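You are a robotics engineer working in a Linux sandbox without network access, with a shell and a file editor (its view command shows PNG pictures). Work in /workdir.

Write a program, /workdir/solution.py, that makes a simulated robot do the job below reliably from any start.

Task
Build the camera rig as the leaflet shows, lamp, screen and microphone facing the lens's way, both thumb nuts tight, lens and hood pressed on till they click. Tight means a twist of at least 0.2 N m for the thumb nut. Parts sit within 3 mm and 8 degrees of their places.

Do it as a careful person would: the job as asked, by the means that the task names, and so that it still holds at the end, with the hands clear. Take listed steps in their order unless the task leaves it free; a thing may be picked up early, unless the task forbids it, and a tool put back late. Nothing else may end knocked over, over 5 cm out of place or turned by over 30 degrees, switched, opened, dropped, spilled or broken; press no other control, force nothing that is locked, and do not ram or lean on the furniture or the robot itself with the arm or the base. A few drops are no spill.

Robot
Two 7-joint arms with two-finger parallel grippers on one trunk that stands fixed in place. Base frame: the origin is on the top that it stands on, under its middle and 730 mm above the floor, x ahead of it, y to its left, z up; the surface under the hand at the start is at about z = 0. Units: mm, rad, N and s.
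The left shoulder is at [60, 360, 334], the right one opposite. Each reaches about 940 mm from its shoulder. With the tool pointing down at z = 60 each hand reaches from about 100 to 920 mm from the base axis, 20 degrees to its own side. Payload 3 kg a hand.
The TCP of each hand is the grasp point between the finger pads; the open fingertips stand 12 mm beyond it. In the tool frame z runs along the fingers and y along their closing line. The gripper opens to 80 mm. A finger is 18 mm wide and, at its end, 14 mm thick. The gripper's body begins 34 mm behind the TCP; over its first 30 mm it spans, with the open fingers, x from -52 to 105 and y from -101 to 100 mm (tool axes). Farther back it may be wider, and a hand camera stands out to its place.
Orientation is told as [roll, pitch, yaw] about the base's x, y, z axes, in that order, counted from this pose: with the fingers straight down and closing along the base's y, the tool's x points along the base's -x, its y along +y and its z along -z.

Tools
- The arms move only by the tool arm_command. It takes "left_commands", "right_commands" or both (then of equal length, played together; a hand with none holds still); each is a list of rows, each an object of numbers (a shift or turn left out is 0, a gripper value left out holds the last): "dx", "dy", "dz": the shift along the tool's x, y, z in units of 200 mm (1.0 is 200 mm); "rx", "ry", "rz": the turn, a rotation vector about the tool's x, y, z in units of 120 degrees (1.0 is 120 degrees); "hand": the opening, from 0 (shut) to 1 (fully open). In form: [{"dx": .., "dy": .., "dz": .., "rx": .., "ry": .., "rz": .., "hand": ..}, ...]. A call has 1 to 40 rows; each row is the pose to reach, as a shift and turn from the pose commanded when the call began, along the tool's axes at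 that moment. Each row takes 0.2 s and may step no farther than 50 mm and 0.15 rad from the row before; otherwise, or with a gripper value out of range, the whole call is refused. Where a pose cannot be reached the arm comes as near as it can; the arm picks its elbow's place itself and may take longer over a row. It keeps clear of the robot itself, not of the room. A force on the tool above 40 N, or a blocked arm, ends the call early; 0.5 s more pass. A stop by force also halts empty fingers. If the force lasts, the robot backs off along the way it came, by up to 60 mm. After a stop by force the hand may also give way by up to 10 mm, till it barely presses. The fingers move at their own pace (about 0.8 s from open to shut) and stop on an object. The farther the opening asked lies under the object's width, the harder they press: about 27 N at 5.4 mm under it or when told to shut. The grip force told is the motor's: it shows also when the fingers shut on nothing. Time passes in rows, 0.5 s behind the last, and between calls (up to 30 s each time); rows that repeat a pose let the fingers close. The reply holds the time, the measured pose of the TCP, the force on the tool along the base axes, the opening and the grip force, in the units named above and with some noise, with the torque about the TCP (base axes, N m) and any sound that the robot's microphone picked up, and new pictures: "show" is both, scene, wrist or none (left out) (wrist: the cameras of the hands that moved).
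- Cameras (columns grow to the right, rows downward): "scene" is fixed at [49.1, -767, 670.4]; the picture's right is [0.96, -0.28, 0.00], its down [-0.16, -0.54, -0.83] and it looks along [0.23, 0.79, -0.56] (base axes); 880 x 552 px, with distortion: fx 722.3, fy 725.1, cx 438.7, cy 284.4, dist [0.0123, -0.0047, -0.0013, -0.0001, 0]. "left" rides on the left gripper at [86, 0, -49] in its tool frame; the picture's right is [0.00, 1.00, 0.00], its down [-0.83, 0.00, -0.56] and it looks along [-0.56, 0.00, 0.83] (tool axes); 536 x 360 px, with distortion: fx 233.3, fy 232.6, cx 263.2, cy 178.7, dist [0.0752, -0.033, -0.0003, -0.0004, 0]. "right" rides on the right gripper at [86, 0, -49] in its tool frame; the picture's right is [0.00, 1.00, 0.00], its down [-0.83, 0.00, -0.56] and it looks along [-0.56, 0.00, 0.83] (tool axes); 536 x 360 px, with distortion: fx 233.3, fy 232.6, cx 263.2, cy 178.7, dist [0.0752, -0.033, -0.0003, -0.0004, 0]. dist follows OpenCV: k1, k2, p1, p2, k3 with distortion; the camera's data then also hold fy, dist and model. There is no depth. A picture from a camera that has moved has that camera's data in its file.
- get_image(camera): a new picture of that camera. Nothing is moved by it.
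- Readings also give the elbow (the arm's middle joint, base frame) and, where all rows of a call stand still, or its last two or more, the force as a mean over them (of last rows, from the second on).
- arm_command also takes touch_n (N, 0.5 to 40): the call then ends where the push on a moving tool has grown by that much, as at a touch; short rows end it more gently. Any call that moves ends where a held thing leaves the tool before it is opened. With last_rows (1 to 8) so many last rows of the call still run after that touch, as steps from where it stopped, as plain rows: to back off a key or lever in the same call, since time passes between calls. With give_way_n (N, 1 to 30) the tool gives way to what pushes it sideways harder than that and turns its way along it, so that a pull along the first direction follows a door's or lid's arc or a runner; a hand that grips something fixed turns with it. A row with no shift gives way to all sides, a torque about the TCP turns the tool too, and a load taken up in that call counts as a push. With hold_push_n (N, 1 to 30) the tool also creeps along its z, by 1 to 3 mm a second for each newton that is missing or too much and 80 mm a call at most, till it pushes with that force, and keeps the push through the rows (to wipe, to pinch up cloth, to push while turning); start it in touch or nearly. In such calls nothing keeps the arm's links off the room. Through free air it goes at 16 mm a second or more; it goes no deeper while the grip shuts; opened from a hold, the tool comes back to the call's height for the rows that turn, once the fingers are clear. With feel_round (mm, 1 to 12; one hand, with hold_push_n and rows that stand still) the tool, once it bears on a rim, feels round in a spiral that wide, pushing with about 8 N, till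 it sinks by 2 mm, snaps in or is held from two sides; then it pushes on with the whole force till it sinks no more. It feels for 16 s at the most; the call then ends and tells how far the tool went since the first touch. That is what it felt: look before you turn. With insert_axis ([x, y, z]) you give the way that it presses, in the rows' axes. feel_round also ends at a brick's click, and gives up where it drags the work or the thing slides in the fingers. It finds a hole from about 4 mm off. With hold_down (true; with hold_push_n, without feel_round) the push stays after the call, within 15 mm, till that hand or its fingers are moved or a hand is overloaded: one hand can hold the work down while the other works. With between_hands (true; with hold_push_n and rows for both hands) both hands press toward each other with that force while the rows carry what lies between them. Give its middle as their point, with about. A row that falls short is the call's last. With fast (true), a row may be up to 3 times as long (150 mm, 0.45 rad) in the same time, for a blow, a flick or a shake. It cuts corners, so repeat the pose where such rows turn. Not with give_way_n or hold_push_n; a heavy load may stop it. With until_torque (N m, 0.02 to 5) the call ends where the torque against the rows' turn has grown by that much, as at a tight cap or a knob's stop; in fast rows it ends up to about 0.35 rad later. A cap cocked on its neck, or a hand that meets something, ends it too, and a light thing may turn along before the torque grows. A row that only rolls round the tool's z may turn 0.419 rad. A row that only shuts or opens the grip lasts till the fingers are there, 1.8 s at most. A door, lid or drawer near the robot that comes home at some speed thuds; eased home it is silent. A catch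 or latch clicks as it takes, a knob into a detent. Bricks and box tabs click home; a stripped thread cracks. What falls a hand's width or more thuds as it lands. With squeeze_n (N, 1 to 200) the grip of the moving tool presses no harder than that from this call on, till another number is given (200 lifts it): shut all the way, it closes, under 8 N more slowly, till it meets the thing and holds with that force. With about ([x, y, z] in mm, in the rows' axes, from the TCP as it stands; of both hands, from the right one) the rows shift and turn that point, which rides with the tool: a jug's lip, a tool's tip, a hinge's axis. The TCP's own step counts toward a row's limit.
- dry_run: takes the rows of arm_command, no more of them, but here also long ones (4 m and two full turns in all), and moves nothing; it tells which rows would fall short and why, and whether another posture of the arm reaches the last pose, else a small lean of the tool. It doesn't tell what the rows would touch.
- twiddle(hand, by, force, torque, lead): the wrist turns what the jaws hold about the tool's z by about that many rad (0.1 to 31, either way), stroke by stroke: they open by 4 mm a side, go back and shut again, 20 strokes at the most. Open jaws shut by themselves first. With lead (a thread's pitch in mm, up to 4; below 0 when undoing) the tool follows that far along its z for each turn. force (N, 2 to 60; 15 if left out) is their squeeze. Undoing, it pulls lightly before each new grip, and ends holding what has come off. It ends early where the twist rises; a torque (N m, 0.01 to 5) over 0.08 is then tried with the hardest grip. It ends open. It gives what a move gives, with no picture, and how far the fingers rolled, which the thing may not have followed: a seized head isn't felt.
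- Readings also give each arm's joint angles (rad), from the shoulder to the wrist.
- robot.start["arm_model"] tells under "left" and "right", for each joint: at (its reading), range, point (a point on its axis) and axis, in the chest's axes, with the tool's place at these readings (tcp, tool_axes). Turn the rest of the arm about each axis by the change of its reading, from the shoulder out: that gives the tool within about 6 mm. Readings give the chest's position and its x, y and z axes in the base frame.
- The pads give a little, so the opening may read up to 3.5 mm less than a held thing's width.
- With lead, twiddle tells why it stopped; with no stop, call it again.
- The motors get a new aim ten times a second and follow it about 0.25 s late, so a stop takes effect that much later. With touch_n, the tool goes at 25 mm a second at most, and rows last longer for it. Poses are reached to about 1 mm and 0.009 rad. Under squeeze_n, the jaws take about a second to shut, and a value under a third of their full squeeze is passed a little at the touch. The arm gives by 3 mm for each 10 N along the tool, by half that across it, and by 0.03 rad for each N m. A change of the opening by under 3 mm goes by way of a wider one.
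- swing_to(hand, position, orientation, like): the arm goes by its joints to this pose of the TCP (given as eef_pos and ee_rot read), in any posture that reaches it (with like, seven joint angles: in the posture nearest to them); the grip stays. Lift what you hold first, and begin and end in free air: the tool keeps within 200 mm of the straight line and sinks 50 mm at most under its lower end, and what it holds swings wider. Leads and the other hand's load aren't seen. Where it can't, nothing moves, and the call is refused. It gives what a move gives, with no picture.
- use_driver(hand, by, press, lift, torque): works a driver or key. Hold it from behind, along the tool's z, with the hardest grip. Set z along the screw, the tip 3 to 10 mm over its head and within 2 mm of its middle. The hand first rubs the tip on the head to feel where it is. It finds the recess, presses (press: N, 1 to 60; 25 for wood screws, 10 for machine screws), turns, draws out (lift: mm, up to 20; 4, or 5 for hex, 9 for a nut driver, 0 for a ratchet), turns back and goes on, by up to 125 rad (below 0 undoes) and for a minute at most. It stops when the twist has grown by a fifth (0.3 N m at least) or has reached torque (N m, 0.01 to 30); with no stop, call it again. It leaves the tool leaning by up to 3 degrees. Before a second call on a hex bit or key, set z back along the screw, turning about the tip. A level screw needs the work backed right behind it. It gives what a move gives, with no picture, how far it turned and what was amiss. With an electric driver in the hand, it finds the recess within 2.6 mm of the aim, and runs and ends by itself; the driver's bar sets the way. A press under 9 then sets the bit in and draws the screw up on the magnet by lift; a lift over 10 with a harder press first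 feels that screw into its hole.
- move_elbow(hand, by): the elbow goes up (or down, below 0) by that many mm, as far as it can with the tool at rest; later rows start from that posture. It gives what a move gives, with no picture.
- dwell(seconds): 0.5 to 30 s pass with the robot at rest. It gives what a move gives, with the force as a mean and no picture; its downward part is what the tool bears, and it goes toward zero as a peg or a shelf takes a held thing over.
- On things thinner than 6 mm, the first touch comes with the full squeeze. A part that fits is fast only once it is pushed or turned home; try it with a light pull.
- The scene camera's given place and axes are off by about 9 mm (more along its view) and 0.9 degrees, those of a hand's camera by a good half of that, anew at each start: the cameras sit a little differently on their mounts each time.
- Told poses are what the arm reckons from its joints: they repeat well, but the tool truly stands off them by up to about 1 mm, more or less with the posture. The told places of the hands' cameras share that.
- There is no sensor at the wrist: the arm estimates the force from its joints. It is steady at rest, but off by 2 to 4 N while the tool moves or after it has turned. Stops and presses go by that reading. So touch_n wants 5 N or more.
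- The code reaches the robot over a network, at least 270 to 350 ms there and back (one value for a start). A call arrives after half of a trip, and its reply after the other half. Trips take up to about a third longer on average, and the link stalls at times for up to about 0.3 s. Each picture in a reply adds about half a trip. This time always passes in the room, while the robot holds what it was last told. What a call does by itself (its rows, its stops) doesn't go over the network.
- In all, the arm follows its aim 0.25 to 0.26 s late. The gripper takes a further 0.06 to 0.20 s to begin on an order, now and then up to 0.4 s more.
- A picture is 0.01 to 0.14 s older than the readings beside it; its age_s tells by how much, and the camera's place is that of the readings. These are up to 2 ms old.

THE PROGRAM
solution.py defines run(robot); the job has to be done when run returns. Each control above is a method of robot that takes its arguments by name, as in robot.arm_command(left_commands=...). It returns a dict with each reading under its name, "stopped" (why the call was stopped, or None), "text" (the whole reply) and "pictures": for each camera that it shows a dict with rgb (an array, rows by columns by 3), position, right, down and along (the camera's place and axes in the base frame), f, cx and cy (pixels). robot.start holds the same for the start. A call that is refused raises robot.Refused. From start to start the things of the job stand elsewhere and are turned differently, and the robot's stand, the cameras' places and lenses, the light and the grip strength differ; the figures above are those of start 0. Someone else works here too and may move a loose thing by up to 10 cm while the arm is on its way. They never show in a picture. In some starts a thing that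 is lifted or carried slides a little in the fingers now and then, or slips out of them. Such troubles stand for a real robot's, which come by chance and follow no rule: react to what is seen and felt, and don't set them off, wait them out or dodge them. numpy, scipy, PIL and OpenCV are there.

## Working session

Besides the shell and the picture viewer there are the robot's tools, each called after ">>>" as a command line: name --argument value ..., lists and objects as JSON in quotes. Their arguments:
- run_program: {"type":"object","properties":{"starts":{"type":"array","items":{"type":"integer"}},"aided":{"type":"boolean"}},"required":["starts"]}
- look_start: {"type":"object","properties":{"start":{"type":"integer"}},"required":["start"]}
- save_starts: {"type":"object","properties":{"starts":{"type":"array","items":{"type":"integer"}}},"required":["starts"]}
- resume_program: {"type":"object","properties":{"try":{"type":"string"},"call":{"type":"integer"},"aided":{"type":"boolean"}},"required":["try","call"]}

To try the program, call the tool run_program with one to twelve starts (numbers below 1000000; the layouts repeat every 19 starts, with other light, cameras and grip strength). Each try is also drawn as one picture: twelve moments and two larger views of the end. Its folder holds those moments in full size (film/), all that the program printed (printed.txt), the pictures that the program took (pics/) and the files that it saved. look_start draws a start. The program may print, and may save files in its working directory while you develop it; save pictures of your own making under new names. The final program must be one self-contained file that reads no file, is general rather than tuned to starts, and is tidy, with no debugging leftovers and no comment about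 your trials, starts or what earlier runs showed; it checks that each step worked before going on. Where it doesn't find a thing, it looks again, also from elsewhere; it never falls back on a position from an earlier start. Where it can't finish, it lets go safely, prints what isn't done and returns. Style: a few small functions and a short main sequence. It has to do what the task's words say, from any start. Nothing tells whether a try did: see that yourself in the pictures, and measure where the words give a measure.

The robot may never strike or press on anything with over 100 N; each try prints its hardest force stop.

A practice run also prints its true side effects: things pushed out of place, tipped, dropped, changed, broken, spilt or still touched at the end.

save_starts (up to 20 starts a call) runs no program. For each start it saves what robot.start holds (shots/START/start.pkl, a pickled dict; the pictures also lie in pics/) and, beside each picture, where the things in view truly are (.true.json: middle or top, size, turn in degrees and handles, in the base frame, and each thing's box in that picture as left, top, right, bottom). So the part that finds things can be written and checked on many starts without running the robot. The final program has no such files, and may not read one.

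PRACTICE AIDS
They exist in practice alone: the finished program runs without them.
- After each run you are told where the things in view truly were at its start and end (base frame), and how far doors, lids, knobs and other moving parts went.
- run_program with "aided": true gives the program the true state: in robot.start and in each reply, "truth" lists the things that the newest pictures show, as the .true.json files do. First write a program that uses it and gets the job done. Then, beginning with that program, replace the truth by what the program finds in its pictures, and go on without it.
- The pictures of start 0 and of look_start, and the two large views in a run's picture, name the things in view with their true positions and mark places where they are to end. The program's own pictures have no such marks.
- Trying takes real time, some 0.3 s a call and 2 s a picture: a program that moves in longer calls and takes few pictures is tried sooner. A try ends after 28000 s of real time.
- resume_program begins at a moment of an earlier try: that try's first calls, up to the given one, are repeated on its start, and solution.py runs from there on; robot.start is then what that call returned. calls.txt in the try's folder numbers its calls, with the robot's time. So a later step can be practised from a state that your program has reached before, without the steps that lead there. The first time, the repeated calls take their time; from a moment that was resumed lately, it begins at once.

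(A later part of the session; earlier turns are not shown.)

```bash
cd /workdir/dev; cat d_motion.py f_parts.py
```

```text
from c_arm import *
# ---------------------------------------------------------------- obstacles and moving

CAMERA_MOUNT = frame((86, 0, -49), Rotation.from_matrix(np.array([[0, 1, 0], [-0.8274, 0, -0.5617], [-0.5617, 0, 0.8274]]).T).as_matrix())
FAR = 30.0


class Mount:
    """Where a hand camera sits in its tool's frame."""
    local = seat = CAMERA_MOUNT


class Obstacles:
    """Surface points of things, flat bounds (normal, offset) and spheres of the robot."""

    def __init__(self, points, bounds, spheres):
        self.tree, self.bounds, self.spheres = cKDTree(points, leafsize=32, balanced_tree=False), bounds, spheres

    def room(self, centres, radii):
        """Least gap (FAR at most) between each set of spheres and the things and bounds."""
        gaps = (centres @ self.bounds[:, :3].T - self.bounds[:, 3]).min(-1) - radii
        for pick in (radii < 10, (radii >= 10) & (radii < 40), radii >= 40):
            if pick.any():
                found = self.tree.query(centres[:, pick], distance_upper_bound=radii[pick].max() + FAR)[0]
                gaps[:, pick] = np.minimum(gaps[:, pick], found - radii[pick])
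        return np.minimum(gaps.min(1), FAR)

    def hand_room(self, poses, shape):
        return self.room(apply(poses, shape[:, :3]), shape[:, 3])

    def arm_room(self, chain, q, shape):
        """Least gap of hand and links, with some extra berth for the links and round the robot."""
        T, links = chain.link_balls(q)
        gaps = np.minimum(self.hand_room(T, shape), self.room(links[:, 3:, :3], links[0, 3:, 3]) - 12)
        rough = np.concatenate([links, np.c_[apply(T, WIDE_HAND[:, :3]), np.tile(WIDE_HAND[:, 3:], (len(q), 1, 1))]], 1)
        for own, others, berth in ((rough[:, 3:], self.spheres[None], 24), (rough[:, 12:], chain.trunk_balls()[None], 20), (rough[:, 12:], links[:, :4], 5)):
            apart = np.linalg.norm(own[:, :, None, :3] - others[:, None, :, :3], axis=-1) - own[:, :, None, 3] - others[:, None, :, 3]
            gaps = np.minimum(gaps, apart.min((1, 2)) - berth)
        return gaps


def between(A, B, step, degrees):
    """Poses along the straight way from A (left out) to B."""
    v = gap(A, B)
    n = int(np.ceil(max(np.linalg.norm(v[:3]) / step, np.linalg.norm(v[3:]) / degrees, 1e-6)))
    return [A @ nudge(v * i / n) for i in range(1, n + 1)]


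def find_path(chain, start, goal, clear):
    """Postures that lead from start to goal by straight joint moves, all passing clear(); None if there are none."""
    def free(a, b):
        steps = span(0, 1, 0.03 / max(np.abs(b - a).max(), 0.03))
        return all(clear(a + s[:, None] * (b - a)).all() for s in (steps[::4], steps))

    def raised(q, rise):
        up, ok = chain.solve(moved(chain.forward(q[None])[0], rise), q[None])
        return up[0] if ok[0] and free(q, up[0]) else None

    if free(start, goal):
        return [goal]
    trees = [[[start]], [[goal]]]
    for rise in ((0, 0, 60), (0, 0, 140), (-70, 0, 110), (0, 0, 240), (-120, 0, 200)):
        for near, far in (trees, trees[::-1]):
            up = raised(near[0][0], rise)
            if up is not None:
                near.append([near[0][0], up])
    ways = sorted((a + b[::-1] for a in trees[0] for b in trees[1]), key=lambda w: np.abs(np.diff(w, axis=0)).max(1).sum() + 0.5 * len(w))
    for way in ways:
        joint = 1 if len(way) == 4 or (len(way) == 3 and any(way[1] is a[-1] for a in trees[0])) else 0
        if free(way[joint], way[joint + 1]):
            return way[1:]
    for _ in range(60):
        a, b = (tree[RNG.integers(len(tree))] for tree in trees)
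        via = np.clip((a[-1] + b[-1]) / 2 + RNG.normal(0, 0.4, 7) - [0, 0.3, 0, 0, 0, 0, 0], *(chain.limits + [0.1, -0.1]).T)
        if clear(via[None])[0] and free(a[-1], via) and free(via, b[-1]):
            return (a + [via] + b[::-1])[1:]
    return None


class Arm:
    """One arm with its gripper and camera."""

    def __init__(self, robot, side):
        self.robot, self.side, self.chain = robot, side, Chain(robot.start, side)
        self.mount, self.outward = Mount(), 1 if side == 'left' else -1
        self.held, self.hold, self.load = None, None, np.zeros((0, 4))
        self.way_back, self.shunned = [], []
        self.read(robot.start)
        self.aim = self.pose

    def read(self, reply):
        self.reply = reply
        value = lambda name: np.array(reply[f'{self.side}_{name}'], float)
        self.pose = frame(value('eef_pos'), Rotation.from_euler('xyz', value('ee_rot')).as_matrix()) @ TOOL_DOWN
        self.q, self.force, self.torque = value('joint angles'), value('force'), value('wrist_torque')
        self.opening = float(value('opening'))
        return reply

    def shape(self):
        return np.vstack([hand_balls(self.opening), self.load])

    def spheres(self):
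        """Coarse cover of the whole arm, for the other one to avoid."""
        T, links = self.chain.link_balls(self.q[None])
        return np.vstack([self.chain.trunk_balls(), links[0], carried(np.vstack([WIDE_HAND, self.load[::10] + [0, 0, 0, 10]]), T[0])])

    def follow(self, poses, opening=None, **options):
        """Plays the poses as rows of one call."""
        rows = []
        for T in poses:
            v = gap(self.aim, T) / [200, 200, 200, 120, 120, 120]
            rows.append(dict(zip(('dx', 'dy', 'dz', 'rx', 'ry', 'rz'), v.tolist())))
            if opening is not None:
                rows[-1]['hand'] = float(np.clip(opening / 80, 0, 1))
        reply = self.read(self.robot.arm_command(**{self.side + '_commands': rows}, **options))
        self.aim = self.pose if reply['stopped'] else poses[-1]
        return reply

    def move(self, *goals, step=30, **options):
        """Goes straight from goal to goal."""
        poses = [pose for a, b in zip((self.aim, *goals), goals) for pose in between(a, b, step, 7)]
        for i in range(0, len(poses), 36):
            reply = self.follow(poses[i:i + 36], **options)
            if reply['stopped']:
                break
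        return reply

    def reach(self, *goals, **options):
        """A move that has to get there. A touch counts when it is felt twice, since the force reading jumps as the joints start."""
        stopped = self.move(*goals, **options)['stopped']
        if stopped and 'touch_n' in options:
            stopped = self.move(goals[-1], **options)['stopped']
        if stopped or np.abs(gap(self.pose, goals[-1])).max() > 4:
            raise Trouble(f'the {self.side} hand cannot get to its place')

    def ease_to(self, goal):
        """A small correction, which stops at a touch."""
        if np.abs(gap(self.aim, goal)).max() > 30:
            raise Trouble(f'the {self.side} hand is far from its place')
        self.reach(goal, step=4, touch_n=9)

    def back_out(self):
        way, self.way_back = self.way_back, []
        if way:
            self.move(*way, step=20)

    def twiddle(self, **options):
        reply = self.read(self.robot.twiddle(hand=self.side, **options))
        self.aim = self.pose
        return reply

    def set_opening(self, opening):
        return self.follow([self.aim], opening)

    def swing(self, end):
        """Makes a straight joint move, in pieces so short that the arm has no cause to take a way of its own, as it would to keep a load level."""
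        start, shares = self.q, span(0, 1, 0.1)[:, None]
        T = self.chain.forward(start + shares * (end - start))[0]
        chord = T[0] + shares[..., None] * (T[-1] - T[0])
        tipped = np.linalg.norm(unit(chord[:, 2, :3]) - T[:, 2, :3], axis=1).max() if self.held else 0
        if tipped > 0.07 or np.linalg.norm(T - chord, axis=1)[:, 3].max() > 120 or T[:, 2, 3].min() < chord[:, 2, 3].min() - 30:
            self.swing((start + end) / 2)
            return self.swing(end)
        angles = Rotation.from_matrix((T[-1] @ TOOL_DOWN)[:3, :3]).as_euler('xyz')
        try:
            stopped = self.read(self.robot.swing_to(hand=self.side, position=T[-1, :3, 3].tolist(), orientation=angles.tolist(), like=end.tolist()))['stopped']
            self.aim = self.pose if stopped else T[-1]
        except self.robot.Refused:
            stopped = self.move(*T[1:])['stopped']
        elbows = self.chain.forward(np.array([self.q, end]))[1][:, 3]
        if stopped or np.abs(gap(self.pose, T[-1])).max() > 4 or np.linalg.norm(elbows[0] - elbows[1]) > 60:
            raise Trouble(f'the {self.side} arm does not get through')

    def postures(self, goals, obstacles, shape, margin):
        """For each goal the best clear posture and its cost (infinite where there is none)."""
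        seeds = np.concatenate([self.chain.seeds(goals), np.tile(self.q, (len(goals), 1, 1))], 1)
        q, ok = self.chain.solve(np.repeat(goals, seeds.shape[1], 0), seeds.reshape(-1, 7), 18, 0.5)
        ok &= self.chain.slack(q) > 0.1
        if ok.any():
            ok[ok] = obstacles.arm_room(self.chain, q[ok], shape) > margin
        cost = 0.25 * np.abs(q - self.q).max(1) + 3 * np.maximum(0, 0.5 - self.chain.slack(q)) + 0.3 * np.abs(q[:, 2])
        cost = np.where(ok, cost + np.maximum(0, 0.9 - q[:, 3]), np.inf).reshape(len(goals), -1)
        best = cost.argmin(1)
        return q.reshape(len(goals), -1, 7)[np.arange(len(goals)), best], cost.min(1)

    def travel(self, q, obstacles):
        """Goes to a posture on a clear way; False if there is none."""
        shape = self.shape()
        ends = np.array([self.q, q])
        tight = obstacles.arm_room(self.chain, ends, shape) - 1.5

        def clear(qs):
            apart = np.abs(qs[:, None] - ends).max(2)
            return obstacles.arm_room(self.chain, qs, shape) > np.minimum(14, (tight + 40 * apart).min(1))

        path = find_path(self.chain, self.q, q, clear)
        for waypoint in path or ():
            self.swing(waypoint)
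        return path is not None
from e_vision import *
# ---------------------------------------------------------------- the parts: origin under the middle, front towards -y

FORWARD = turn(X, 90)


def peg(x, y, z, colour, at=(0, 0)):
    sides = (at[0] - x, at[0] + x), (at[1] - y, at[1] + y)
    return block(*sides, (z[0], z[1] - 1.5), colour, 0), block(*sides, (z[1] - 1.5, z[1]), colour, 0, 1)


def disc(radius, z, colour, at=np.eye(4)):
    return cylinder(radius, (z - 0.1, z + 0.05), colour, 0, at)


def patch(x, y, z, colour):
    return block(x, y, (z - 0.1, z + 0.05), colour, 0)


SHAPES = {
    'baseplate': Shape(
        block(100, 60, (0, 14), 'slate', 1.5), *peg(17.5, 5.7, (14, 22), 'steel', (0, -25)),
        *[cylinder(4, (14, 119), 'steel', 0.8, shift(x, -25)) for x in (-76, 76)],
        *[block((-79.8, -10.2), y, (14, 26), 'black', 0) for y in ((15.2, 19.6), (52.4, 56.8))],
        *[block(x, (19.6, 52.4), (14, 26), 'black', 0) for x in ((-79.8, -75.4), (-14.6, -10.2))],
        block((46, 64), (29, 47), (14, 125), 'steel', 1), *peg(6, 4.5, (125, 137), 'steel', (55, 38))),
    'power bank': Shape(block(30, 16, (0, 40), 'beige', 1)),
    'release plate': Shape(block(35, 20, (0, 12), 'red', 1), block(15.8, 4.8, (12, 21), 'steel', 0.5)),
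    'camera': Shape(
        block(55, 23, (0, 64.3), 'black', 3), block(18, 20.7, (64.3, 78.3), 'black', 0, 4.8),
        cylinder(24.5, (23, 30), 'steel', 0, shift(z=33.2) @ FORWARD), disc(19.1, 30, 'black', shift(z=33.2) @ FORWARD),
        patch((-49.25, -30.75), 15.25, 64.3, 'hole'), patch((38.7, 41.3), 12.3, 64.3, 'hole'),
        *[patch(x, 14.7, 64.3, 'blue') for x in ((35.8, 38.3), (41.7, 44.2))]),
    'memory card': Shape(block(1.1, 12, (0, 32), 'blue', 0.2), step=2),
    'battery': Shape(block(9, 15, (0, 42), 'green', 1)),
    'side grip': Shape(cylinder(13.9, (0, 91), 'brown', 0), disc(4.25, 91, 'hole')),
    'bridge bar': Shape(block(92, 18, (0, 8), 'steel', 0.5), *[disc(4.5, 8, 'hole', shift(x)) for x in (-76, 76)],
                        *peg(6, 4.5, (8, 20), 'black', (-24, 0)), *peg(4.5, 6, (8, 20), 'blue', (34, 0))),
    'thumb nut': Shape(cylinder(13.5, (4, 14), 'gold', 0), cylinder(7.5, (0, 4), 'gold', 0), disc(4.1, 14, 'hole')),
    'lens': Shape(cylinder(18.7, (0, 7), 'steel', 0), cylinder(24, (7, 44), 'black', 0), cylinder(24.1, (38, 40.5), 'blue', 0),
                  cylinder(21, (44, 52.2), 'black', 0.5), disc(17, 52.2, 'glass')),
    'hood': Shape(cylinder(25.3, (0, 8), 'black', 0), cylinder(26.8, (8, 22), 'black', 0), disc(23.2, 22, 'open')),
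    'shock mount': Shape(block(10, 12, (0, 22), 'blue', 2), *peg(4.5, 6, (22, 34), 'black')),
    'lamp': Shape(block(28, 11, (0, 52), 'white', 1), block(22, (-11.05, -10.9), (8, 48), 'leds', 0),
                  *[block(x, (-17.3, -11), (0, 40), 'white') for x in ((-28, -23), (23, 28))]),
    'microphone': Shape(
        block(8.6, 8.8, (0, 18), 'black', 0.5), cylinder(9.5, (-35, 13), 'steel', 1, shift(z=25.5) @ FORWARD),
        cylinder(8.2, (13, 43), 'steel', 1.5, shift(z=25.5) @ FORWARD),
        *[cylinder(8.3, (y, y + 1.4), 'vents', 0, shift(z=25.5) @ FORWARD) for y in span(18, 38.8, 4.2)], step=2),
    'filter': Shape(block(25, 1.5, (0, 58), 'amber', 0.2)),
    'windscreen': Shape(cylinder(14.8, (0, 39), 'red', 9), cylinder(14.7, (0, 16), 'red', 0)),
    'monitor': Shape(block(42, 10, (0, 62), 'black', 2), block(38.5, (-10.05, -9.9), (14, 58), 'screen', 0),
                     block(26, (9.9, 10.05), (26.8, 53.2), 'vents', 0)),
}
HOLDERS = {'memory card': block(15, 20, (-5, 11), 'wood', 0.5), 'filter': block(32, 15, (-5, 12), 'wood', 0.5)}
ONE_WAY = ('baseplate', 'camera', 'bridge bar', 'lamp', 'microphone', 'monitor')
LOOKALIKES = {'shock mount': (0, 90), **dict.fromkeys(ONE_WAY, (0, 180))}
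```

```bash
cd /workdir/dev; cat i_bench.py j_plan.py
```

```text
from g_survey import *
from h_find import *
# ---------------------------------------------------------------- the robot and what it knows of its table

MAST = Shape(cylinder(55, (0, 40), 'slate'), block((-130, 50), 34, (0, 85), 'slate'), block((-90, -4), 22, (0, 900), 'slate'), step=7).points
# Camera places for the left arm (the right one mirrors them), each with the bearing and dip of the view.
SURVEY = [((400, 430, 400), 15, 45), ((450, 340, 400), 35, 62), ((410, 380, 400), 0, 85), ((270, 300, 400), 0, 88), ((250, 80, 400), -35, 88),
          ((420, -20, 400), -60, 75), ((430, 200, 385), -45, 50), ((400, 60, 370), 0, 40), ((440, -40, 400), 55, 55), ((430, 130, 400), 85, 80)]
NEXT_DOOR = [((440, -560, 400), 0, 45), ((470, -330, 400), -15, 52)]
# Parts that are easily told apart come first, so that they hide their pixels from the search for the others.
SEARCH_ORDER = ('baseplate', 'camera', 'release plate', 'filter', 'memory card', 'bridge bar', 'side grip', 'side grip', 'battery', 'power bank',
                'shock mount', 'thumb nut', 'thumb nut', 'windscreen', 'lens', 'monitor', 'hood', 'lamp', 'microphone')
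IN_HOLDER = {name: Shape(*SHAPES[name].solids, holder) for name, holder in HOLDERS.items()}
SURE = 0.8


def camera_at(place, bearing, dip):
    """The tool pose that puts the hand camera at a place, looking along a bearing and down by dip degrees."""
    return shift(*place) @ turn(Z, bearing) @ turn(Y, dip - 55.8) @ TOOL_DOWN @ shift(*-CAMERA_MOUNT[:3, 3])


class Bench:
    """Both arms, the things of known shape, other clutter and the flat bounds of the room."""

    def __init__(self, robot):
        self.robot, self.arms = robot, [Arm(robot, side) for side in ('left', 'right')]
        self.things, self.clutter, self.bounds = [], np.zeros((0, 3)), np.array([[*Z, 272]])
        self.parked, self.kept_free = {}, np.zeros((0, 4, 4))

    def other(self, arm):
        return self.arms[arm is self.arms[0]]

    def named(self, name):
        return [thing for thing in self.things if thing.name == name]

    def rig(self):
        return [thing for thing in self.things if thing.lineage()[-1].name == 'baseplate']

    def standing(self, without=()):
        """The things that no hand holds."""
        return [thing for thing in self.things if thing.lineage()[-1].parent is None and thing not in without]

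    def obstacles(self, arm, without=(), parked=False):
        other = self.other(arm)
        points = np.vstack([MAST, self.clutter] + [thing.points() for thing in self.standing(without)])
        return Obstacles(points, self.bounds, self.parked[other] if parked else other.spheres())

    def look(self, arm, hide_load=False):
        picture = self.robot.get_image(camera=arm.side)['pictures'][arm.side]
        hidden = np.vstack([self.other(arm).spheres(), arm.chain.trunk_balls(), carried(arm.load + [0, 0, 0, 5], arm.pose)[:hide_load * len(arm.load)]])
        snapshot(self, arm, picture, hidden)  # dev
        return View(picture, arm, hidden)

    def go(self, arm, poses):
        """Takes the tool to the first of the poses that it can reach on a clear way; False if there is none."""
        obstacles = self.obstacles(arm)
        postures, costs = arm.postures(np.array(poses), obstacles, arm.shape(), 8)
        return any(arm.travel(q, obstacles) for q in postures[np.isfinite(costs)][:4])

    def park(self, arm):
        home = shift(330, arm.outward * 430, 480) @ TOOL_DOWN
        if np.abs(gap(arm.pose, home)).max() > 10 and not self.go(arm, [home]):
            raise Trouble(f'the {arm.side} arm finds no way to its side')
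        self.parked[arm] = arm.spheres()


def take_survey(bench, stray=0):
    """Pictures of the whole table from both hands, from places up to stray mm off the usual ones."""
    views = []
    for arm in bench.arms:
        bench.park(bench.other(arm))
        mirrored = [((x, arm.outward * y, z), arm.outward * bearing, dip) for (x, y, z), bearing, dip in SURVEY]
        for place, bearing, dip in NEXT_DOOR * (arm.side == 'right') + mirrored:
            if bench.go(arm, [camera_at(place + stray * RNG.uniform((-1, -0.5, 0), (0.3, 0.5, 0.5)), bearing, dip)]):
                views.append(bench.look(arm, hide_load=True))
    bench.park(bench.arms[1])
    return views


def table_area(bench, margin=0):
    """Low and high corner of the stretch of table in front of the leaflet."""
    x, y = bench.named('leaflet')[0].pose[:2, 3]
    return (40, y - 520 - margin), (x + 190, y + 500)


def look_round(bench, point, nearest=270):
    """Pictures of a place from several sides."""
    views = []
    for arm in sorted(bench.arms, key=lambda arm: abs(np.linalg.norm((point - arm.chain.points[0])[:2]) - 480) + 150 * bool(arm.held)):
        if len(views) < 3:
            bench.park(bench.other(arm))
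            facing = np.degrees(np.arctan2(*(point - arm.chain.points[0])[1::-1]))
            for bearing, dip in ((-75, 50), (0, 45), (0, 85), (75, 50)):
                sight = (turn(Z, facing + bearing) @ turn(Y, dip))[:3, 0]
                if bench.go(arm, [camera_at(point - (nearest + more) * sight, facing + bearing, dip) for more in (0, 60, 130, 200)]):
                    views.append(bench.look(arm, hide_load=True))
    return views


def find_part(name, votes, views, others):
    return find(name, IN_HOLDER.get(name, SHAPES[name]), shift(z=5 * (name in HOLDERS)), votes, views, others)


def find_parts(bench, views, enough):
    """Adds the parts that are not yet known. Returns the others: their names and the likeliest things."""
    votes, doubtful = Votes(views, bench.things, *table_area(bench)), []
    wanted = [(name, SURE) for k, name in enumerate(SEARCH_ORDER) if SEARCH_ORDER[:k + 1].count(name) > len(bench.named(name))]
    for k, (name, least) in enumerate(wanted):
        belief, thing = find_part(name, votes, views, bench.things)
        log('found', name, float(belief)) if belief < 0.85 else None  # dev
        if belief > least:
            bench.things.append(thing)
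        elif [name for name, _ in wanted[:k + 1]].count(name) <= SEARCH_ORDER.count(name):
            wanted.append((name, enough))
        else:
            doubtful.append((name, thing))
    return doubtful


def map_room(bench, views):
    """Sharpens the camera mounts on the parts, and notes the walls and the clutter."""
    parts = [thing for thing in bench.things if thing.name in SHAPES]
    fit([on_table(part) for part in parts] + [Leeway(arm.mount, (3, 3, 3, 0.5, 0.5, 0.5)) for arm in bench.arms]
        + [Leeway(view, (0.4, 0.4, 0.4, 0.06, 0.06, 0.06)) for view in views], views, bench.things, (3, 2), 150)
    for arm in bench.arms:
        arm.mount.seat = arm.mount.local
    clutter = find_clutter(views, bench.things, *table_area(bench, 220))
    apart = cKDTree(np.vstack([thing.points()[:, :2] for thing in bench.things])).query(clutter[:, :2])[0]
    bench.clutter = clutter[(apart > 22) & (clutter @ bench.bounds[1, :3] - bench.bounds[1, 3] > 65)]
    bench.bounds[0, 3] = 0


def find_walls(bench, views):
    """Finds the leaflets, and from the first one the walls behind the table and at its left."""
    bench.things = find_leaflets(calibrate(bench.arms, views), views)
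    for leaflet in bench.things[:1]:
        inward = -turn(Z, heading(leaflet.pose))[:2, :2].T @ np.eye(2, 3)
        bench.bounds = np.vstack([bench.bounds, np.c_[inward, inward @ leaflet.pose[:3, 3] - (195, 680)]])


def explore(bench):
    """Looks the table over till the leaflet and all parts are found."""
    for arm in bench.arms:
        arm.move(moved(arm.pose, Z * max(0, 400 - arm.pose[2, 3])))
    views, doubtful = [], []
    for k, enough in enumerate((SURE, 0.75, 0.7, 0.62, 0.55)):
        places = [thing.centre for _, thing in doubtful if thing]
        views += sum((look_round(bench, place) for place in places), []) if places and k != 3 else take_survey(bench, 25 * k)
        if not bench.things:
            find_walls(bench, views)
        doubtful = find_parts(bench, views, enough) if bench.things else [('leaflet', None)]
        if not doubtful:
            return map_room(bench, views)
    raise Stuck('these are nowhere to be seen: ' + ', '.join(name for name, _ in doubtful))
from i_bench import *
# ---------------------------------------------------------------- choosing how to hold a part

TILTS = span(-60, 60, 12)
SPINS = np.array([turn(Z, yaw) for yaw in range(0, 360, 15)])
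# Pinches: width, bearing of the closing line (0: along y), the pads' middle, its sideways shifts, the level that the tips stay above, awkwardness.
PINCHES = {
    'baseplate': [(18, 90, (55, 38, 112), (0,), 14, 0), (18, 0, (55, 38, 112), (0,), 14, 0.3)],
    'release plate': [(70, 90, (0, 0, 0), (0, 11, -11), 0, 0), (40, 0, (0, 0, 0), (0, 20, -20), 0, 0), (32, 90, (0, 0, 12), (0,), 11.5, 0.3),
                      (10, 0, (0, 0, 12), (0,), 11.5, 0.5)],
    'power bank': [(32, 0, (0, 0, 30), (0, 16, -16), 13, 0), (60, 90, (0, 0, 30), (0,), 13, 0)],
    'camera': [(53, 0, (0, -3.5, 51), (0,), 0, 0), (46, 0, (0, 0, 56), (38, -38), 0, 0.8)],
    'memory card': [(2.2, 90, (0, 0, 31), (0,), 20, 0)],
    'battery': [(18, 90, (0, 0, 40), (0,), 30, 0), (30, 0, (0, 0, 40), (0,), 30, 0)],
    'side grip': [(27.8, 0, (0, 0, 79), (0,), 0, 0)],
    'bridge bar': [(36, 0, (0, 0, 0), (0, 20, -20, 45, -45, 70, -70), -0.5, 0), (12, 90, (-24, 0, 8), (0,), 7.5, 1)],
    'thumb nut': [(27, 0, (0, 0, 0), (0,), 3, 0)],
    'lens': [(48, 0, (0, 0, 28), (0,), 8, 0)],
    'hood': [(53.6, 0, (0, 0, 15), (0,), 0, 0)],
    'shock mount': [(24, 0, (0, 0, 13), (0,), 0, 0), (20, 90, (0, 0, 13), (0,), 0, 0)],
    'lamp': [(56, 90, (0, 0, 40), (0,), 0, 0), (22, 0, (0, 0, 42), (0, 12, -12), 0, 0.2)],
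    'microphone': [(19, 90, (0, 0, 25), (0, 22), 0, 0)],
    'filter': [(3, 0, (0, 0, 54), (0, 12, -12), 48, 0)],
    'windscreen': [(29.2, 0, (0, 0, 19), (0,), 0, 0)],
    'monitor': [(20, 0, (0, 0, 48), (0, 25, -25), 0, 0)],
}
STRETCH = span(0, 240, 8)
ROOMY = 18.0


class Hold:
    """The tool's pose in a part's frame, the width between the pads and how awkward it is."""

    def __init__(self, pose, width, cost=0.0):
        self.pose, self.width, self.cost = pose, width, cost


def symmetries(name):
    return SPINS[::1 if name in ROUND else 24 if name in ONE_WAY else 12]


def holds(part, tilts=TILTS):
    """Ways to hold a part that stands upright."""
    found = []
    for width, bearing, middle, shifts, level, cost in PINCHES[part.name]:
        for aside, flip, tilt in itertools.product(shifts, (0, 180)[:1 + (part.name in ONE_WAY)], tilts):
            lift = max(0, level + 1.5 + 9 * np.abs(turn(Y, tilt)[0, :3]).sum() - middle[2])
            pose = shift(*middle) @ turn(Z, bearing) @ shift(aside, 0, lift) @ turn(Z, flip) @ turn(Y, tilt) @ TOOL_DOWN @ shift(z=-3)
            body = carried(HAND_BALLS, pose)
            if (np.minimum(part.shape.depth(body[:, :3]), body[:, 2] - 1.7) - body[:, 3]).min() > 1:
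                found.append(Hold(pose, width, cost + abs(tilt) / 100 + 0.1 * (tilt < 0) + abs(aside) / 50))
    return found


def cover(shape):
    """Small spheres all over a shape."""
    points = shape.points[np.unique(np.rint(shape.points / 7), axis=0, return_index=True)[1]]
    return np.c_[points, np.full(len(points), 1.0)]


def clearance(obstacles, poses, opening):
    """Room round the hand at each pose; the fingers may come 2.5 mm closer to things than the body."""
    shape = hand_balls(opening)
    return np.minimum(obstacles.hand_room(poses, shape[:len(HAND_BALLS)]) - 2.5, obstacles.hand_room(poses, shape[len(HAND_BALLS):]))


def way_out(obstacles, pose, way, length, opening, load=np.zeros((0, 4))):
    """Shifts that lead length mm along way and then up to where hand and load have most room, and the least room on them; None if blocked."""
    offsets = np.outer(np.minimum(STRETCH, length), way) + np.outer(np.maximum(STRETCH - length, 0), Z)
    poses, rooms, best = moved(np.tile(pose, (len(offsets), 1, 1)), offsets), [], (2.0, None)
    for i, out in enumerate(STRETCH >= length):
        if i % 5 == 0:
            rooms.extend(clearance(obstacles, poses[i:i + 5], opening))
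        room = min(rooms[i], obstacles.hand_room(poses[i:i + 1], load)[0]) if out and len(load) else rooms[i]
        if out and room > best[0] + 1:
            best = room, (np.array([length * way, offsets[i]]), min(rooms[:i + 1]))
        if room < 0.2 or best[0] > ROOMY:
            break
    return best[1]


class Stop:
    """Where a hand picks up or sets down: the hold, the part's pose, the opening, and the ways out when empty and when laden."""

    def __init__(self, hold, part_pose, opening, load, empty, laden):
        self.hold, self.part_pose, self.pose, self.opening, self.load = hold, part_pose, part_pose @ hold.pose, opening, load
        self.empty, self.laden, self.cost = empty[0], laden[0], hold.cost / 2 + 1.5 / (1 + min(empty[1], laden[1]))
        self.arm = self.postures = None

    def sweep(self):
        """Spheres that cover what the arm and its load pass through."""
        hand, spheres = hand_balls(self.opening), [self.arm.chain.link_balls(self.postures[:1])[1][0] + [0, 0, 0, 4]]
        for way, shape in ((self.empty, hand), (self.laden, np.vstack([hand, self.load]))):
            spheres += [carried(shape, moved(self.pose, share * offset)) for offset in way for share in (0, 0.33, 0.67, 1)]
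        return np.vstack(spheres)


def reachable(arm, obstacles, stops):
    """Copies of those stops whose ways the arm can follow, with its postures at the stop and at the ends of both ways."""
    shape, poses = HAND_BALLS[::6], np.array([stop.pose for stop in stops])
    q, cost = arm.postures(poses, obstacles, shape, -8)
    postures = [q]
    for ways in np.array([(stop.empty, stop.laden) for stop in stops]).transpose(1, 2, 0, 3):
        end = q
        for offsets in ways:
            end, ok = arm.chain.solve(moved(poses, offsets), end, 7)
            cost[~ok | (arm.chain.slack(end) < 0.08) | (obstacles.arm_room(arm.chain, end, shape) < -8)] = np.inf
        postures.append(end)
    failures = sum((np.abs(poses - shunned).max(1) < [0.3, 0.3, 0.3, 25]).all(1) for shunned in arm.shunned)
    cost += np.where(failures < 2, 2 * failures, np.inf)
    for k in np.flatnonzero(np.isfinite(cost)):
        stop = copy.copy(stops[k])
        stop.arm, stop.postures, stop.cost = arm, np.array(postures)[:, k], stop.cost + cost[k]
        yield stop


def stops_at(bench, part, poses, options, wider, length, without=(), lifted=True):
    """Stops for the optional holds on a part at any of the poses, which it leaves by length mm along its own z; the things without are ignored."""
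    arms = [part.parent] if part.parent in bench.arms else bench.arms
    obstacles, spheres, stops = bench.obstacles(arms[0], [part, *without], parked=True), cover(SHAPES[part.name]), []
    for hold in options:
        opening, load = min(80, hold.width + wider), carried(spheres, inv(hold.pose))
        for part_pose in poses[clearance(obstacles, poses @ hold.pose, opening) > 0.2]:
            pose = part_pose @ hold.pose
            empty = way_out(obstacles, pose, -pose[:3, 2], 56, opening) or way_out(obstacles, pose, Z, 56, opening)
            laden = way_out(obstacles, pose, part_pose[:3, 2], length, opening, load) if empty and lifted else empty
            if laden:
                stops.append(Stop(hold, part_pose, opening, load, empty, laden))
    return [stop for arm in arms if stops for stop in reachable(arm, bench.obstacles(arm, [part, *without], parked=True), stops)]


def picks_of(bench, part, options, without=()):
    return stops_at(bench, part, part.pose @ symmetries(part.name), options, 14, 24, without)


def places_for(bench, part, step, options, without=()):
    if part.name == 'thumb nut':
        options = [hold for hold in options if hold.pose[2, 2] < -0.998 and abs(hold.pose[0, 3]) < 2]
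    return stops_at(bench, part, step.goal(bench) @ symmetries(part.name), options, 7, step.depth + 14, without)


def cheapest(stops):
    return min(stops, key=lambda stop: stop.cost, default=None)


def best_pair(picks, places):
    """The cheapest pick and place that share arm and hold; None if there are none."""
    best = {(stop.arm, stop.hold): stop for stop in sorted(places, key=lambda stop: -stop.cost)}
    pairs = [(pick, best[pick.arm, pick.hold]) for pick in picks if (pick.arm, pick.hold) in best]
    return min(pairs, key=lambda pair: pair[0].cost + pair[1].cost, default=None)


def note_blockers(stops, things):
    """Notes for each stop which of the things are in its way, and adds their number to its cost."""
    for stop in stops:
        spheres = stop.sweep()
        stop.blockers = []
        for thing in things:
            near = spheres[np.linalg.norm(spheres[:, :3] - thing.centre, axis=1) < spheres[:, 3] + thing.shape.radius + 5]
            if len(near) and (thing.shape.depth(apply(inv(thing.pose), near[:, :3])) - near[:, 3]).min() < 4:
                stop.blockers.append(thing)
        stop.cost += len(stop.blockers)
    return stops


def free_spots(bench, part, count=10):
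    """Poses on the table with room all round, away from the rig and its front, best first."""
    leaflet, bases = bench.named('leaflet')[0].pose, np.vstack([bench.named('baseplate')[0].pose[None], bench.kept_free])
    spots = grid(span(180, leaflet[0, 3] + 80, 20), leaflet[1, 3] + span(-330, 370, 20))
    trunks = [apply(shift(*arm.chain.points[0]), 90 * cylinder(90, (0, 1), 'white').ring(90, 10)) for arm in bench.arms]
    points = np.vstack([bench.obstacles(bench.arms[0], [part]).tree.data, *trunks, *apply(bases, SHAPES['baseplate'].points[::9])])
    room = cKDTree(points[:, :2]).query(spots)[0] - np.hypot(*SHAPES[part.name].points[:, :2].T).max()
    x, y, _ = apply(inv(bases[-1]), np.c_[spots, 0 * room]).T
    from_rig = np.hypot(np.maximum(np.abs(x) - 100, 0), np.maximum(np.abs(y + 90) - 150, 0))
    from_trunk = np.min([np.linalg.norm(spots - arm.chain.points[0][:2], axis=1) for arm in bench.arms], 0)
    score = np.where(room > 12, np.minimum(room, 90) + 0.4 * np.minimum(from_rig, 110) + 0.3 * np.minimum(from_trunk, 300), -np.inf)
    for _ in range(count):
        best = spots[score.argmax()]
        if np.isfinite(score.max()):
            yield shift(*best)
        score[np.linalg.norm(spots - best, axis=1) < 45] = -np.inf
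```

```bash
cd /workdir/dev; cat k_hands.py m_main.py
```

```text
from j_plan import *
# ---------------------------------------------------------------- the leaflet's steps


class Step:
    """A part, what it goes on, its pose there, and how far it slides on along its own -z."""

    def __init__(self, name, host, seat, depth):
        self.name, self.host, self.seat, self.depth = name, host, seat, depth

    def goal(self, bench):
        return bench.named(self.host)[0].pose @ self.seat


STEPS = [
    Step('release plate', 'baseplate', shift(0, -25, 14), 8),
    Step('power bank', 'baseplate', shift(-45, 36, 14), 12),
    Step('camera', 'release plate', shift(z=12), 9),
    Step('memory card', 'camera', shift(40, 0, 44.3), 20),
    Step('battery', 'camera', shift(-40, 0, 34.3), 30),
    Step('side grip', 'baseplate', shift(-76, -25, 14), 105),
    Step('side grip', 'baseplate', shift(76, -25, 14), 105),
    Step('bridge bar', 'baseplate', shift(0, -25, 105), 14),
    Step('thumb nut', 'baseplate', shift(-76, -25, 113), 6),
    Step('thumb nut', 'baseplate', shift(76, -25, 113), 6),
    Step('lens', 'camera', shift(0, -23, 33.2) @ FORWARD, 7),
    Step('hood', 'lens', shift(z=44), 8),
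    Step('shock mount', 'bridge bar', shift(34, 0, 8), 12),
    Step('lamp', 'bridge bar', shift(-24, 0, 8), 12),
    Step('microphone', 'shock mount', shift(z=22), 12),
    Step('filter', 'lamp', shift(0, -13.2, 8), 32),
    Step('windscreen', 'microphone', shift(0, -13, 25.5) @ FORWARD, 30),
    Step('monitor', 'baseplate', shift(55, 38, 125), 12),
]
TIGHT_SPOTS = ('release plate', 'lens', 'hood', 'windscreen')
CLICKING = ('lens', 'hood')
ON_STUDS = ('shock mount', 'lamp', 'microphone', 'monitor')
PITCH = 1.25

# ---------------------------------------------------------------- picking up and putting on


class Lost(Trouble):
    """A thing is not where it was thought to be."""

    def __init__(self, thing):
        super().__init__(f'the {thing.name} is not where it was')
        self.thing = thing


def enter(bench, stop, laden):
    """Brings the hand to the outer end of its way in to a stop. The stop is shunned till the visit has worked."""
    arm = stop.arm
    bench.park(bench.other(arm))
    arm.shunned.append(stop.pose)
    if not arm.travel(stop.postures[1 + laden], bench.obstacles(arm)):
        raise Trouble(f'the {arm.side} arm finds no clear way')
    arm.way_back = [moved(stop.pose, offset) for offset in (stop.laden if laden else stop.empty)]


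def leave(arm, way):
    arm.shunned.pop()
    arm.way_back = [moved(arm.aim, offset) for offset in way]
    arm.back_out()


def check_grip(arm):
    if not -4.5 < arm.opening - arm.hold.width < 2.5 or arm.opening < 0.3 * arm.hold.width:
        raise Lost(arm.held)


def confirm(bench, part, view):
    """Fits a standing part to a close view; if it fits badly, tries farther off."""
    start, tried = part.local, []
    for spread, reach in ((2.5, 16), (10, 50), (10, 50)):
        part.local = start
        hunt(on_table(part), [part], [view], bench.things, np.array([1, 1, 0, 0, 0, 1.5 * (part.name not in ROUND)]) * spread, reach)
        tried.append((settle(part, [view], bench.things, (4, 2, 2), 400, (0,)) - 0.1 * bool(tried), part.local))
        if tried[0][0] > 0.75:
            break
    belief, part.local = max(tried, key=lambda t: t[0])
    log('close-up', part.name, [round(t[0].item(), 2) for t in tried], gap(start, part.local)[[0, 1, 5]])  # dev
    if belief < 0.55:
        part.local = start
        raise Lost(part)


def pick(bench, part, stop):
    arm, before = stop.arm, part.pose
    log('===== pick', part.name, arm.side, f'w{stop.hold.width} tilt {np.degrees(np.arcsin(stop.hold.pose[2, 0])):.0f} cost {stop.cost:.1f}')  # dev
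    arm.set_opening(stop.opening)
    enter(bench, stop, False)
    arm.reach(arm.way_back[0])
    confirm(bench, part, bench.look(arm))
    if np.abs(gap(before, part.pose)).max() > 6:
        arm.shunned.pop()
        raise Trouble(f'the {part.name} has moved')
    pose = part.pose @ inv(before) @ stop.pose
    arm.reach(moved(pose, 0.6 * stop.empty[0]), pose, step=5, touch_n=9)
    arm.set_opening(0)
    log('opening', arm.opening, stop.hold.width)  # dev
    if part.shape is IN_HOLDER.get(part.name):
        bench.things.append(Thing('holder', Shape(HOLDERS[part.name]), part.pose))
    part.shape, part.parent = SHAPES[part.name], arm
    part.local = nudge(gap(arm.pose, pose) * [1, 0, 1, 0, 1, 0]) @ inv(stop.hold.pose)
    arm.held, arm.hold, arm.load = part, stop.hold, stop.load
    check_grip(arm)
    leave(arm, stop.laden)
    check_grip(arm)


def slipped(arm):
    """The held part's pose in the tool's frame, as far as the pads let it differ from the hold."""
    return nudge(gap(np.eye(4), arm.held.local @ arm.hold.pose) * [1, 0, 1, 0, 1, 0]) @ inv(arm.hold.pose)


def in_hand(arm):
    return Leeway(arm.held, (1, 0.15, 0.8, 0.4, 1, 0.4), inv(slipped(arm)), slipped(arm))


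def gauge_grip(bench, arm, view):
    """Fits the held part to a view; if it has slid in the fingers, notes the new hold."""
    part, start, tried = arm.held, arm.held.local, []
    for spread, reach in ((1.5, 16), (6, 40), (12, 60)):
        part.local = start
        hunt(in_hand(arm), [part], [view], bench.things, spread * np.array([1, 0.1, 1, 0, 1.4, 0]), reach)
        belief = fit([in_hand(arm)], [view], bench.things, (4, 2))[0] + 0.6 * colour_match(part, [view], bench.things)
        tried.append((belief - 0.15 if tried else max(belief, 0.45), part.local))
        if belief > 0.9:
            break
    part.local = max(tried, key=lambda t: t[0])[1]
    slid = gap(inv(slipped(arm)), arm.hold.pose)
    log('grip', [round(float(t[0]), 2) for t in tried], slid[[0, 2, 4]])  # dev
    if np.abs(slid).max() > 3.5:
        arm.hold, arm.load = Hold(inv(slipped(arm)), arm.hold.width), carried(cover(part.shape), part.local)
        raise Slid(f'the {part.name} has slid in the fingers')


def play_of(part):
    """How a fitted part may sit on its host."""
    yaw = 0 if part.name in ROUND else 2 if part.name in ON_STUDS else 0.6
    return Leeway(part, (0.25, 0.25, 0.1, 0.15, 0.15, yaw), anchor=part.seat)


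def gauge_rig(bench, views, spread=3, extra=()):
    """Fits the rig, which may be about spread mm off, to close views, together with the extra leeways."""
    base, *fitted = sorted(bench.rig(), key=lambda thing: len(thing.lineage()))
    start = shift(*base.pose[:2, 3]) @ turn(Z, heading(base.pose))
    stand = Leeway(base, (3 + spread, 3 + spread, 0.6, 0.1, 0.1, 1 + spread / 3), anchor=start)
    if spread:
        hunt(stand, bench.rig(), views, bench.things, (spread, spread, 0.5, 0, 0, spread / 3), 20 + 2 * spread)
    mounts = [Leeway(mount, (0.8, 0.8, 0.8, 0.15, 0.15, 0.15), anchor=mount.seat) for mount in {view.mount for view in views}]
    support = fit([stand, *map(play_of, fitted), *extra, *mounts], views, bench.things, (4, 2, 2))
    log('rig', support.round(2), 'base', stand.strayed().round(1), 'mount', mounts[0].strayed().round(1), *[e.strayed().round(1) for e in extra])  # dev
    if support[:1 + len(fitted)].max() < 0.5:
        for mount in mounts:
            mount.item.local = mount.anchor
        raise Lost(base)


def line_up(bench, arm, host, hover):
    """Brings the held part from the end of its way in to a pose on its host, as the hand camera sees both."""
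    part, view = arm.held, bench.look(arm)
    gauge_grip(bench, arm, view)
    grip = in_hand(arm)
    gauge_rig(bench, [view], 3, [grip])
    if np.abs(gap(arm.aim, arm.way_back[0])).max() > 1:
        arm.reach(arm.way_back[0])
    for _ in range(3):
        arm.ease_to(host.pose @ hover @ inv(part.local))
        gauge_rig(bench, [bench.look(arm)], 0, [grip])
        off = gap(host.pose @ hover, part.pose)
        log('off', off.round(1))  # dev
        if np.abs(off).max() < 1.5:
            break
    arm.ease_to(host.pose @ hover @ inv(part.local))


def insert(arm, step, goal):
    """Slides the held part home, feeling for the opening if it bears on the rim. True if it is home."""
    axis, replies = goal[:3, 2], []

    def to_go():
        return gap(goal, arm.held.pose)[2]

    def push(till, stride, force):
        replies.append(arm.move(moved(arm.aim, -axis * (to_go() - till)), step=stride, touch_n=force))
        log('push', f'{till:.0f}', gap(goal, arm.held.pose).round(1), 'TOUCH' * bool(replies[-1]['stopped']), replies[-1].get('heard') or '')  # dev
        return replies[-1]['stopped']

    if push(step.depth - 4, 1, 6) and to_go() > step.depth - 2.5:
        replies.append(arm.follow([arm.aim] * 2, hold_push_n=10, feel_round=3, insert_axis=(-axis @ arm.aim[:3, :3]).tolist()))
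        log('felt', gap(goal, arm.held.pose).round(1), replies[-1]['stopped'], replies[-1].get('heard') or '')  # dev
        if to_go() > step.depth - 2:
            return False
    if to_go() > 6:
        push(3, 3, 8)
    push(-7, 1, 18 if step.name in CLICKING else 12)
    clicked = any('snap' in str(reply.get('heard')) for reply in replies)
    return clicked or (to_go() < min(step.depth / 2 - 0.5, 4.5) and step.name not in CLICKING)


def screw_on(arm, step, goal):
    """Sets the held nut on its rod and turns it till it is tight. True if it went all the way down; if not, it is held again, off the thread."""
    arm.move(moved(arm.aim, -12 * Z), step=1, touch_n=6)
    start, turned, travel = arm.aim[:3, 3], 0, 7.8
    log('on rod', gap(goal, arm.held.pose).round(1))  # dev
    for _ in range(5):
        reply = arm.twiddle(by=16, lead=PITCH, torque=0.35)
        turned += reply['fingers rolled']
        sunk = min(travel, turned * PITCH / (2 * np.pi))
        log('twiddled', arm.pose[:3, 3] - start, sunk, reply['fingers rolled'], reply['stopped'])  # dev
        arm.reach(frame(start - sunk * Z, arm.aim[:3, :3]))
        if 'torque asked for' in str(reply['stopped']):
            if sunk > travel - 1.5:
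                return True
            break
    arm.twiddle(by=-min(31, turned + 6), lead=-PITCH)
    arm.set_opening(0)
    return False


def let_go(arm, stop):
    arm.held, arm.load = None, arm.load[:0]
    arm.set_opening(max(stop.opening, arm.opening))
    leave(arm, stop.empty)


def put_on(bench, arm, step):
    """Takes the held part to the rig and fits it."""
    part, host = arm.held, bench.named(step.host)[0]
    stop = cheapest(places_for(bench, part, step, [arm.hold]))
    if stop is None:
        raise Trouble(f'the {part.name} cannot be put on as it is held')
    seat = inv(host.pose) @ stop.part_pose
    enter(bench, stop, True)
    for _ in range(3):
        check_grip(arm)
        line_up(bench, arm, host, seat @ shift(z=step.depth + 4))
        save(bench, '_hover')  # dev
        if (screw_on if part.name == 'thumb nut' else insert)(arm, step, host.pose @ seat):
            break
        check_grip(arm)
        arm.reach(arm.way_back[0], step=5)
    else:
        raise Trouble(f'the {part.name} does not go on')
    part.parent, part.local, part.seat = host, step.seat, step.seat
    let_go(arm, stop)
    check_seated(bench, part, step, bench.look(arm))


def check_seated(bench, part, step, view):
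    gauge_rig(bench, [view])
    tried = []
    for rise in (0, step.depth / 2, step.depth):
        part.local = step.seat @ shift(z=rise)
        loose = Leeway(part, (1, 1, 0.7, 0.5, 0.5, 3 * (part.name not in ROUND)))
        hunt(loose, [part], [view], bench.things, (1, 1, 1, 0, 0, 2 * (part.name not in ROUND)))
        tried.append((fit([loose], [view], bench.things, (3, 2))[0], colour_match(part, [view], bench.things), loose.strayed()))
    log('seated', part.name, *[f'{a:.2f}+{b:.2f}' for a, b, _ in tried], tried[0][2].round(1))  # dev
    part.local = step.seat @ turn(Z, np.clip(tried[0][2][5], -5, 5))
    gauge_rig(bench, [view], 0)


def put_down(bench, arm, targets):
    """Stands the held part on the table, at the first of the targets (sets of poses) where it can."""
    part = arm.held
    stop = next(filter(None, (cheapest(stops_at(bench, part, poses, [arm.hold], 14, 24)) for poses in targets)), None)
    if stop is None:
        raise Stuck(f'there is no room to put the {part.name} down')
    enter(bench, stop, True)
    check_grip(arm)
    gauge_grip(bench, arm, bench.look(arm))
    pose = stop.part_pose @ inv(part.local)
    arm.reach(arm.way_back[0])
    arm.reach(moved(pose, 6 * Z), step=5, touch_n=9)
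    arm.move(moved(pose, -5 * Z), step=1, touch_n=6)
    log('put down', gap(stop.part_pose, part.pose).round(1))  # dev
    part.parent, part.local = None, shift(*part.pose[:2, 3]) @ turn(Z, heading(part.pose))
    let_go(arm, stop)
    confirm(bench, part, bench.look(arm))
from l_steps import *
# ---------------------------------------------------------------- the job


def look_again(bench, thing):
    """Finds a thing, with all that rides on it, that is no longer where it was: first round that place, then all over the table."""
    group = [other for other in bench.things if thing in other.lineage()]
    shape = Shape(*[solid.placed(inv(thing.pose) @ other.pose) for other in group for solid in other.shape.solids])
    others, place = [other for other in bench.standing() if other not in group], thing.centre * [1, 1, 0]
    for stray in (None, 0, 70):
        views = look_round(bench, place, 240 + shape.radius) if stray is None else take_survey(bench, stray)
        area = (place[:2] - 170 - shape.radius, place[:2] + 170 + shape.radius) if stray is None else table_area(bench)
        belief, found = find(thing.name, shape, shift(z=-thing.shape.points[:, 2].min()), Votes(views, others, *area), views, others)
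        log('look again', thing.name, belief, found and found.pose[:3, 3])  # dev
        if belief > 0.7:
            thing.local = found.pose
            return
    raise Stuck(f'the {thing.name} is nowhere to be seen')


def recover(bench, trouble):
    """Gets the hands out of where they are, and finds what was lost."""
    for arm in bench.arms:
        if arm.held and isinstance(trouble, Lost) and trouble.thing is arm.held:
            arm.held.parent, arm.held.local = None, shift(*arm.held.centre[:2])
            arm.held, arm.load = None, arm.load[:0]
            arm.set_opening(min(80, arm.hold.width + 14))
        arm.back_out()
    if isinstance(trouble, Lost):
        look_again(bench, trouble.thing)


def persist(bench, task, *arguments):
    """Does a task, starting it afresh after any trouble."""
    trouble = None
    for _ in range(8):
        try:
            if trouble:
                recover(bench, trouble)
            return task(bench, *arguments)
        except Stuck:
            raise
        except Trouble as new:
            trouble = new
            print(f'{trouble}; trying again')
            log('!!!!!', trouble)  # dev
    raise Stuck(str(trouble))


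def carry_out(bench, step):
    for arm in bench.arms:
        if arm.held and arm.held.name == step.name and places_for(bench, arm.held, step, [arm.hold]):
            return put_on(bench, arm, step)
        if arm.held:
            put_down(bench, arm, (spot @ SPINS[::2] for spot in free_spots(bench, arm.held)))
    part, stop = arrange(bench, step)
    pick(bench, part, stop)
    put_on(bench, stop.arm, step)


def run(robot):
    bench, to_do = Bench(robot), list(STEPS)
    bench, to_do = begin(bench, to_do)  # dev
    try:
        if not bench.things:  # dev
            explore(bench)
            save(bench, '_explored')  # dev
        if len(to_do) == len(STEPS):  # dev
            persist(bench, rescue_parts)
        while to_do:
            bench.done = len(STEPS) - len(to_do); save(bench, f'_{bench.done}')  # dev
            persist(bench, carry_out, to_do[0])
            to_do.pop(0)
    except Trouble as trouble:
        print(f'Stopped, because {trouble}. Not fitted: {", ".join(step.name for step in to_do)}.')
    for arm in bench.arms:
        bench.park(arm)
    save(bench, '_end')  # dev
```

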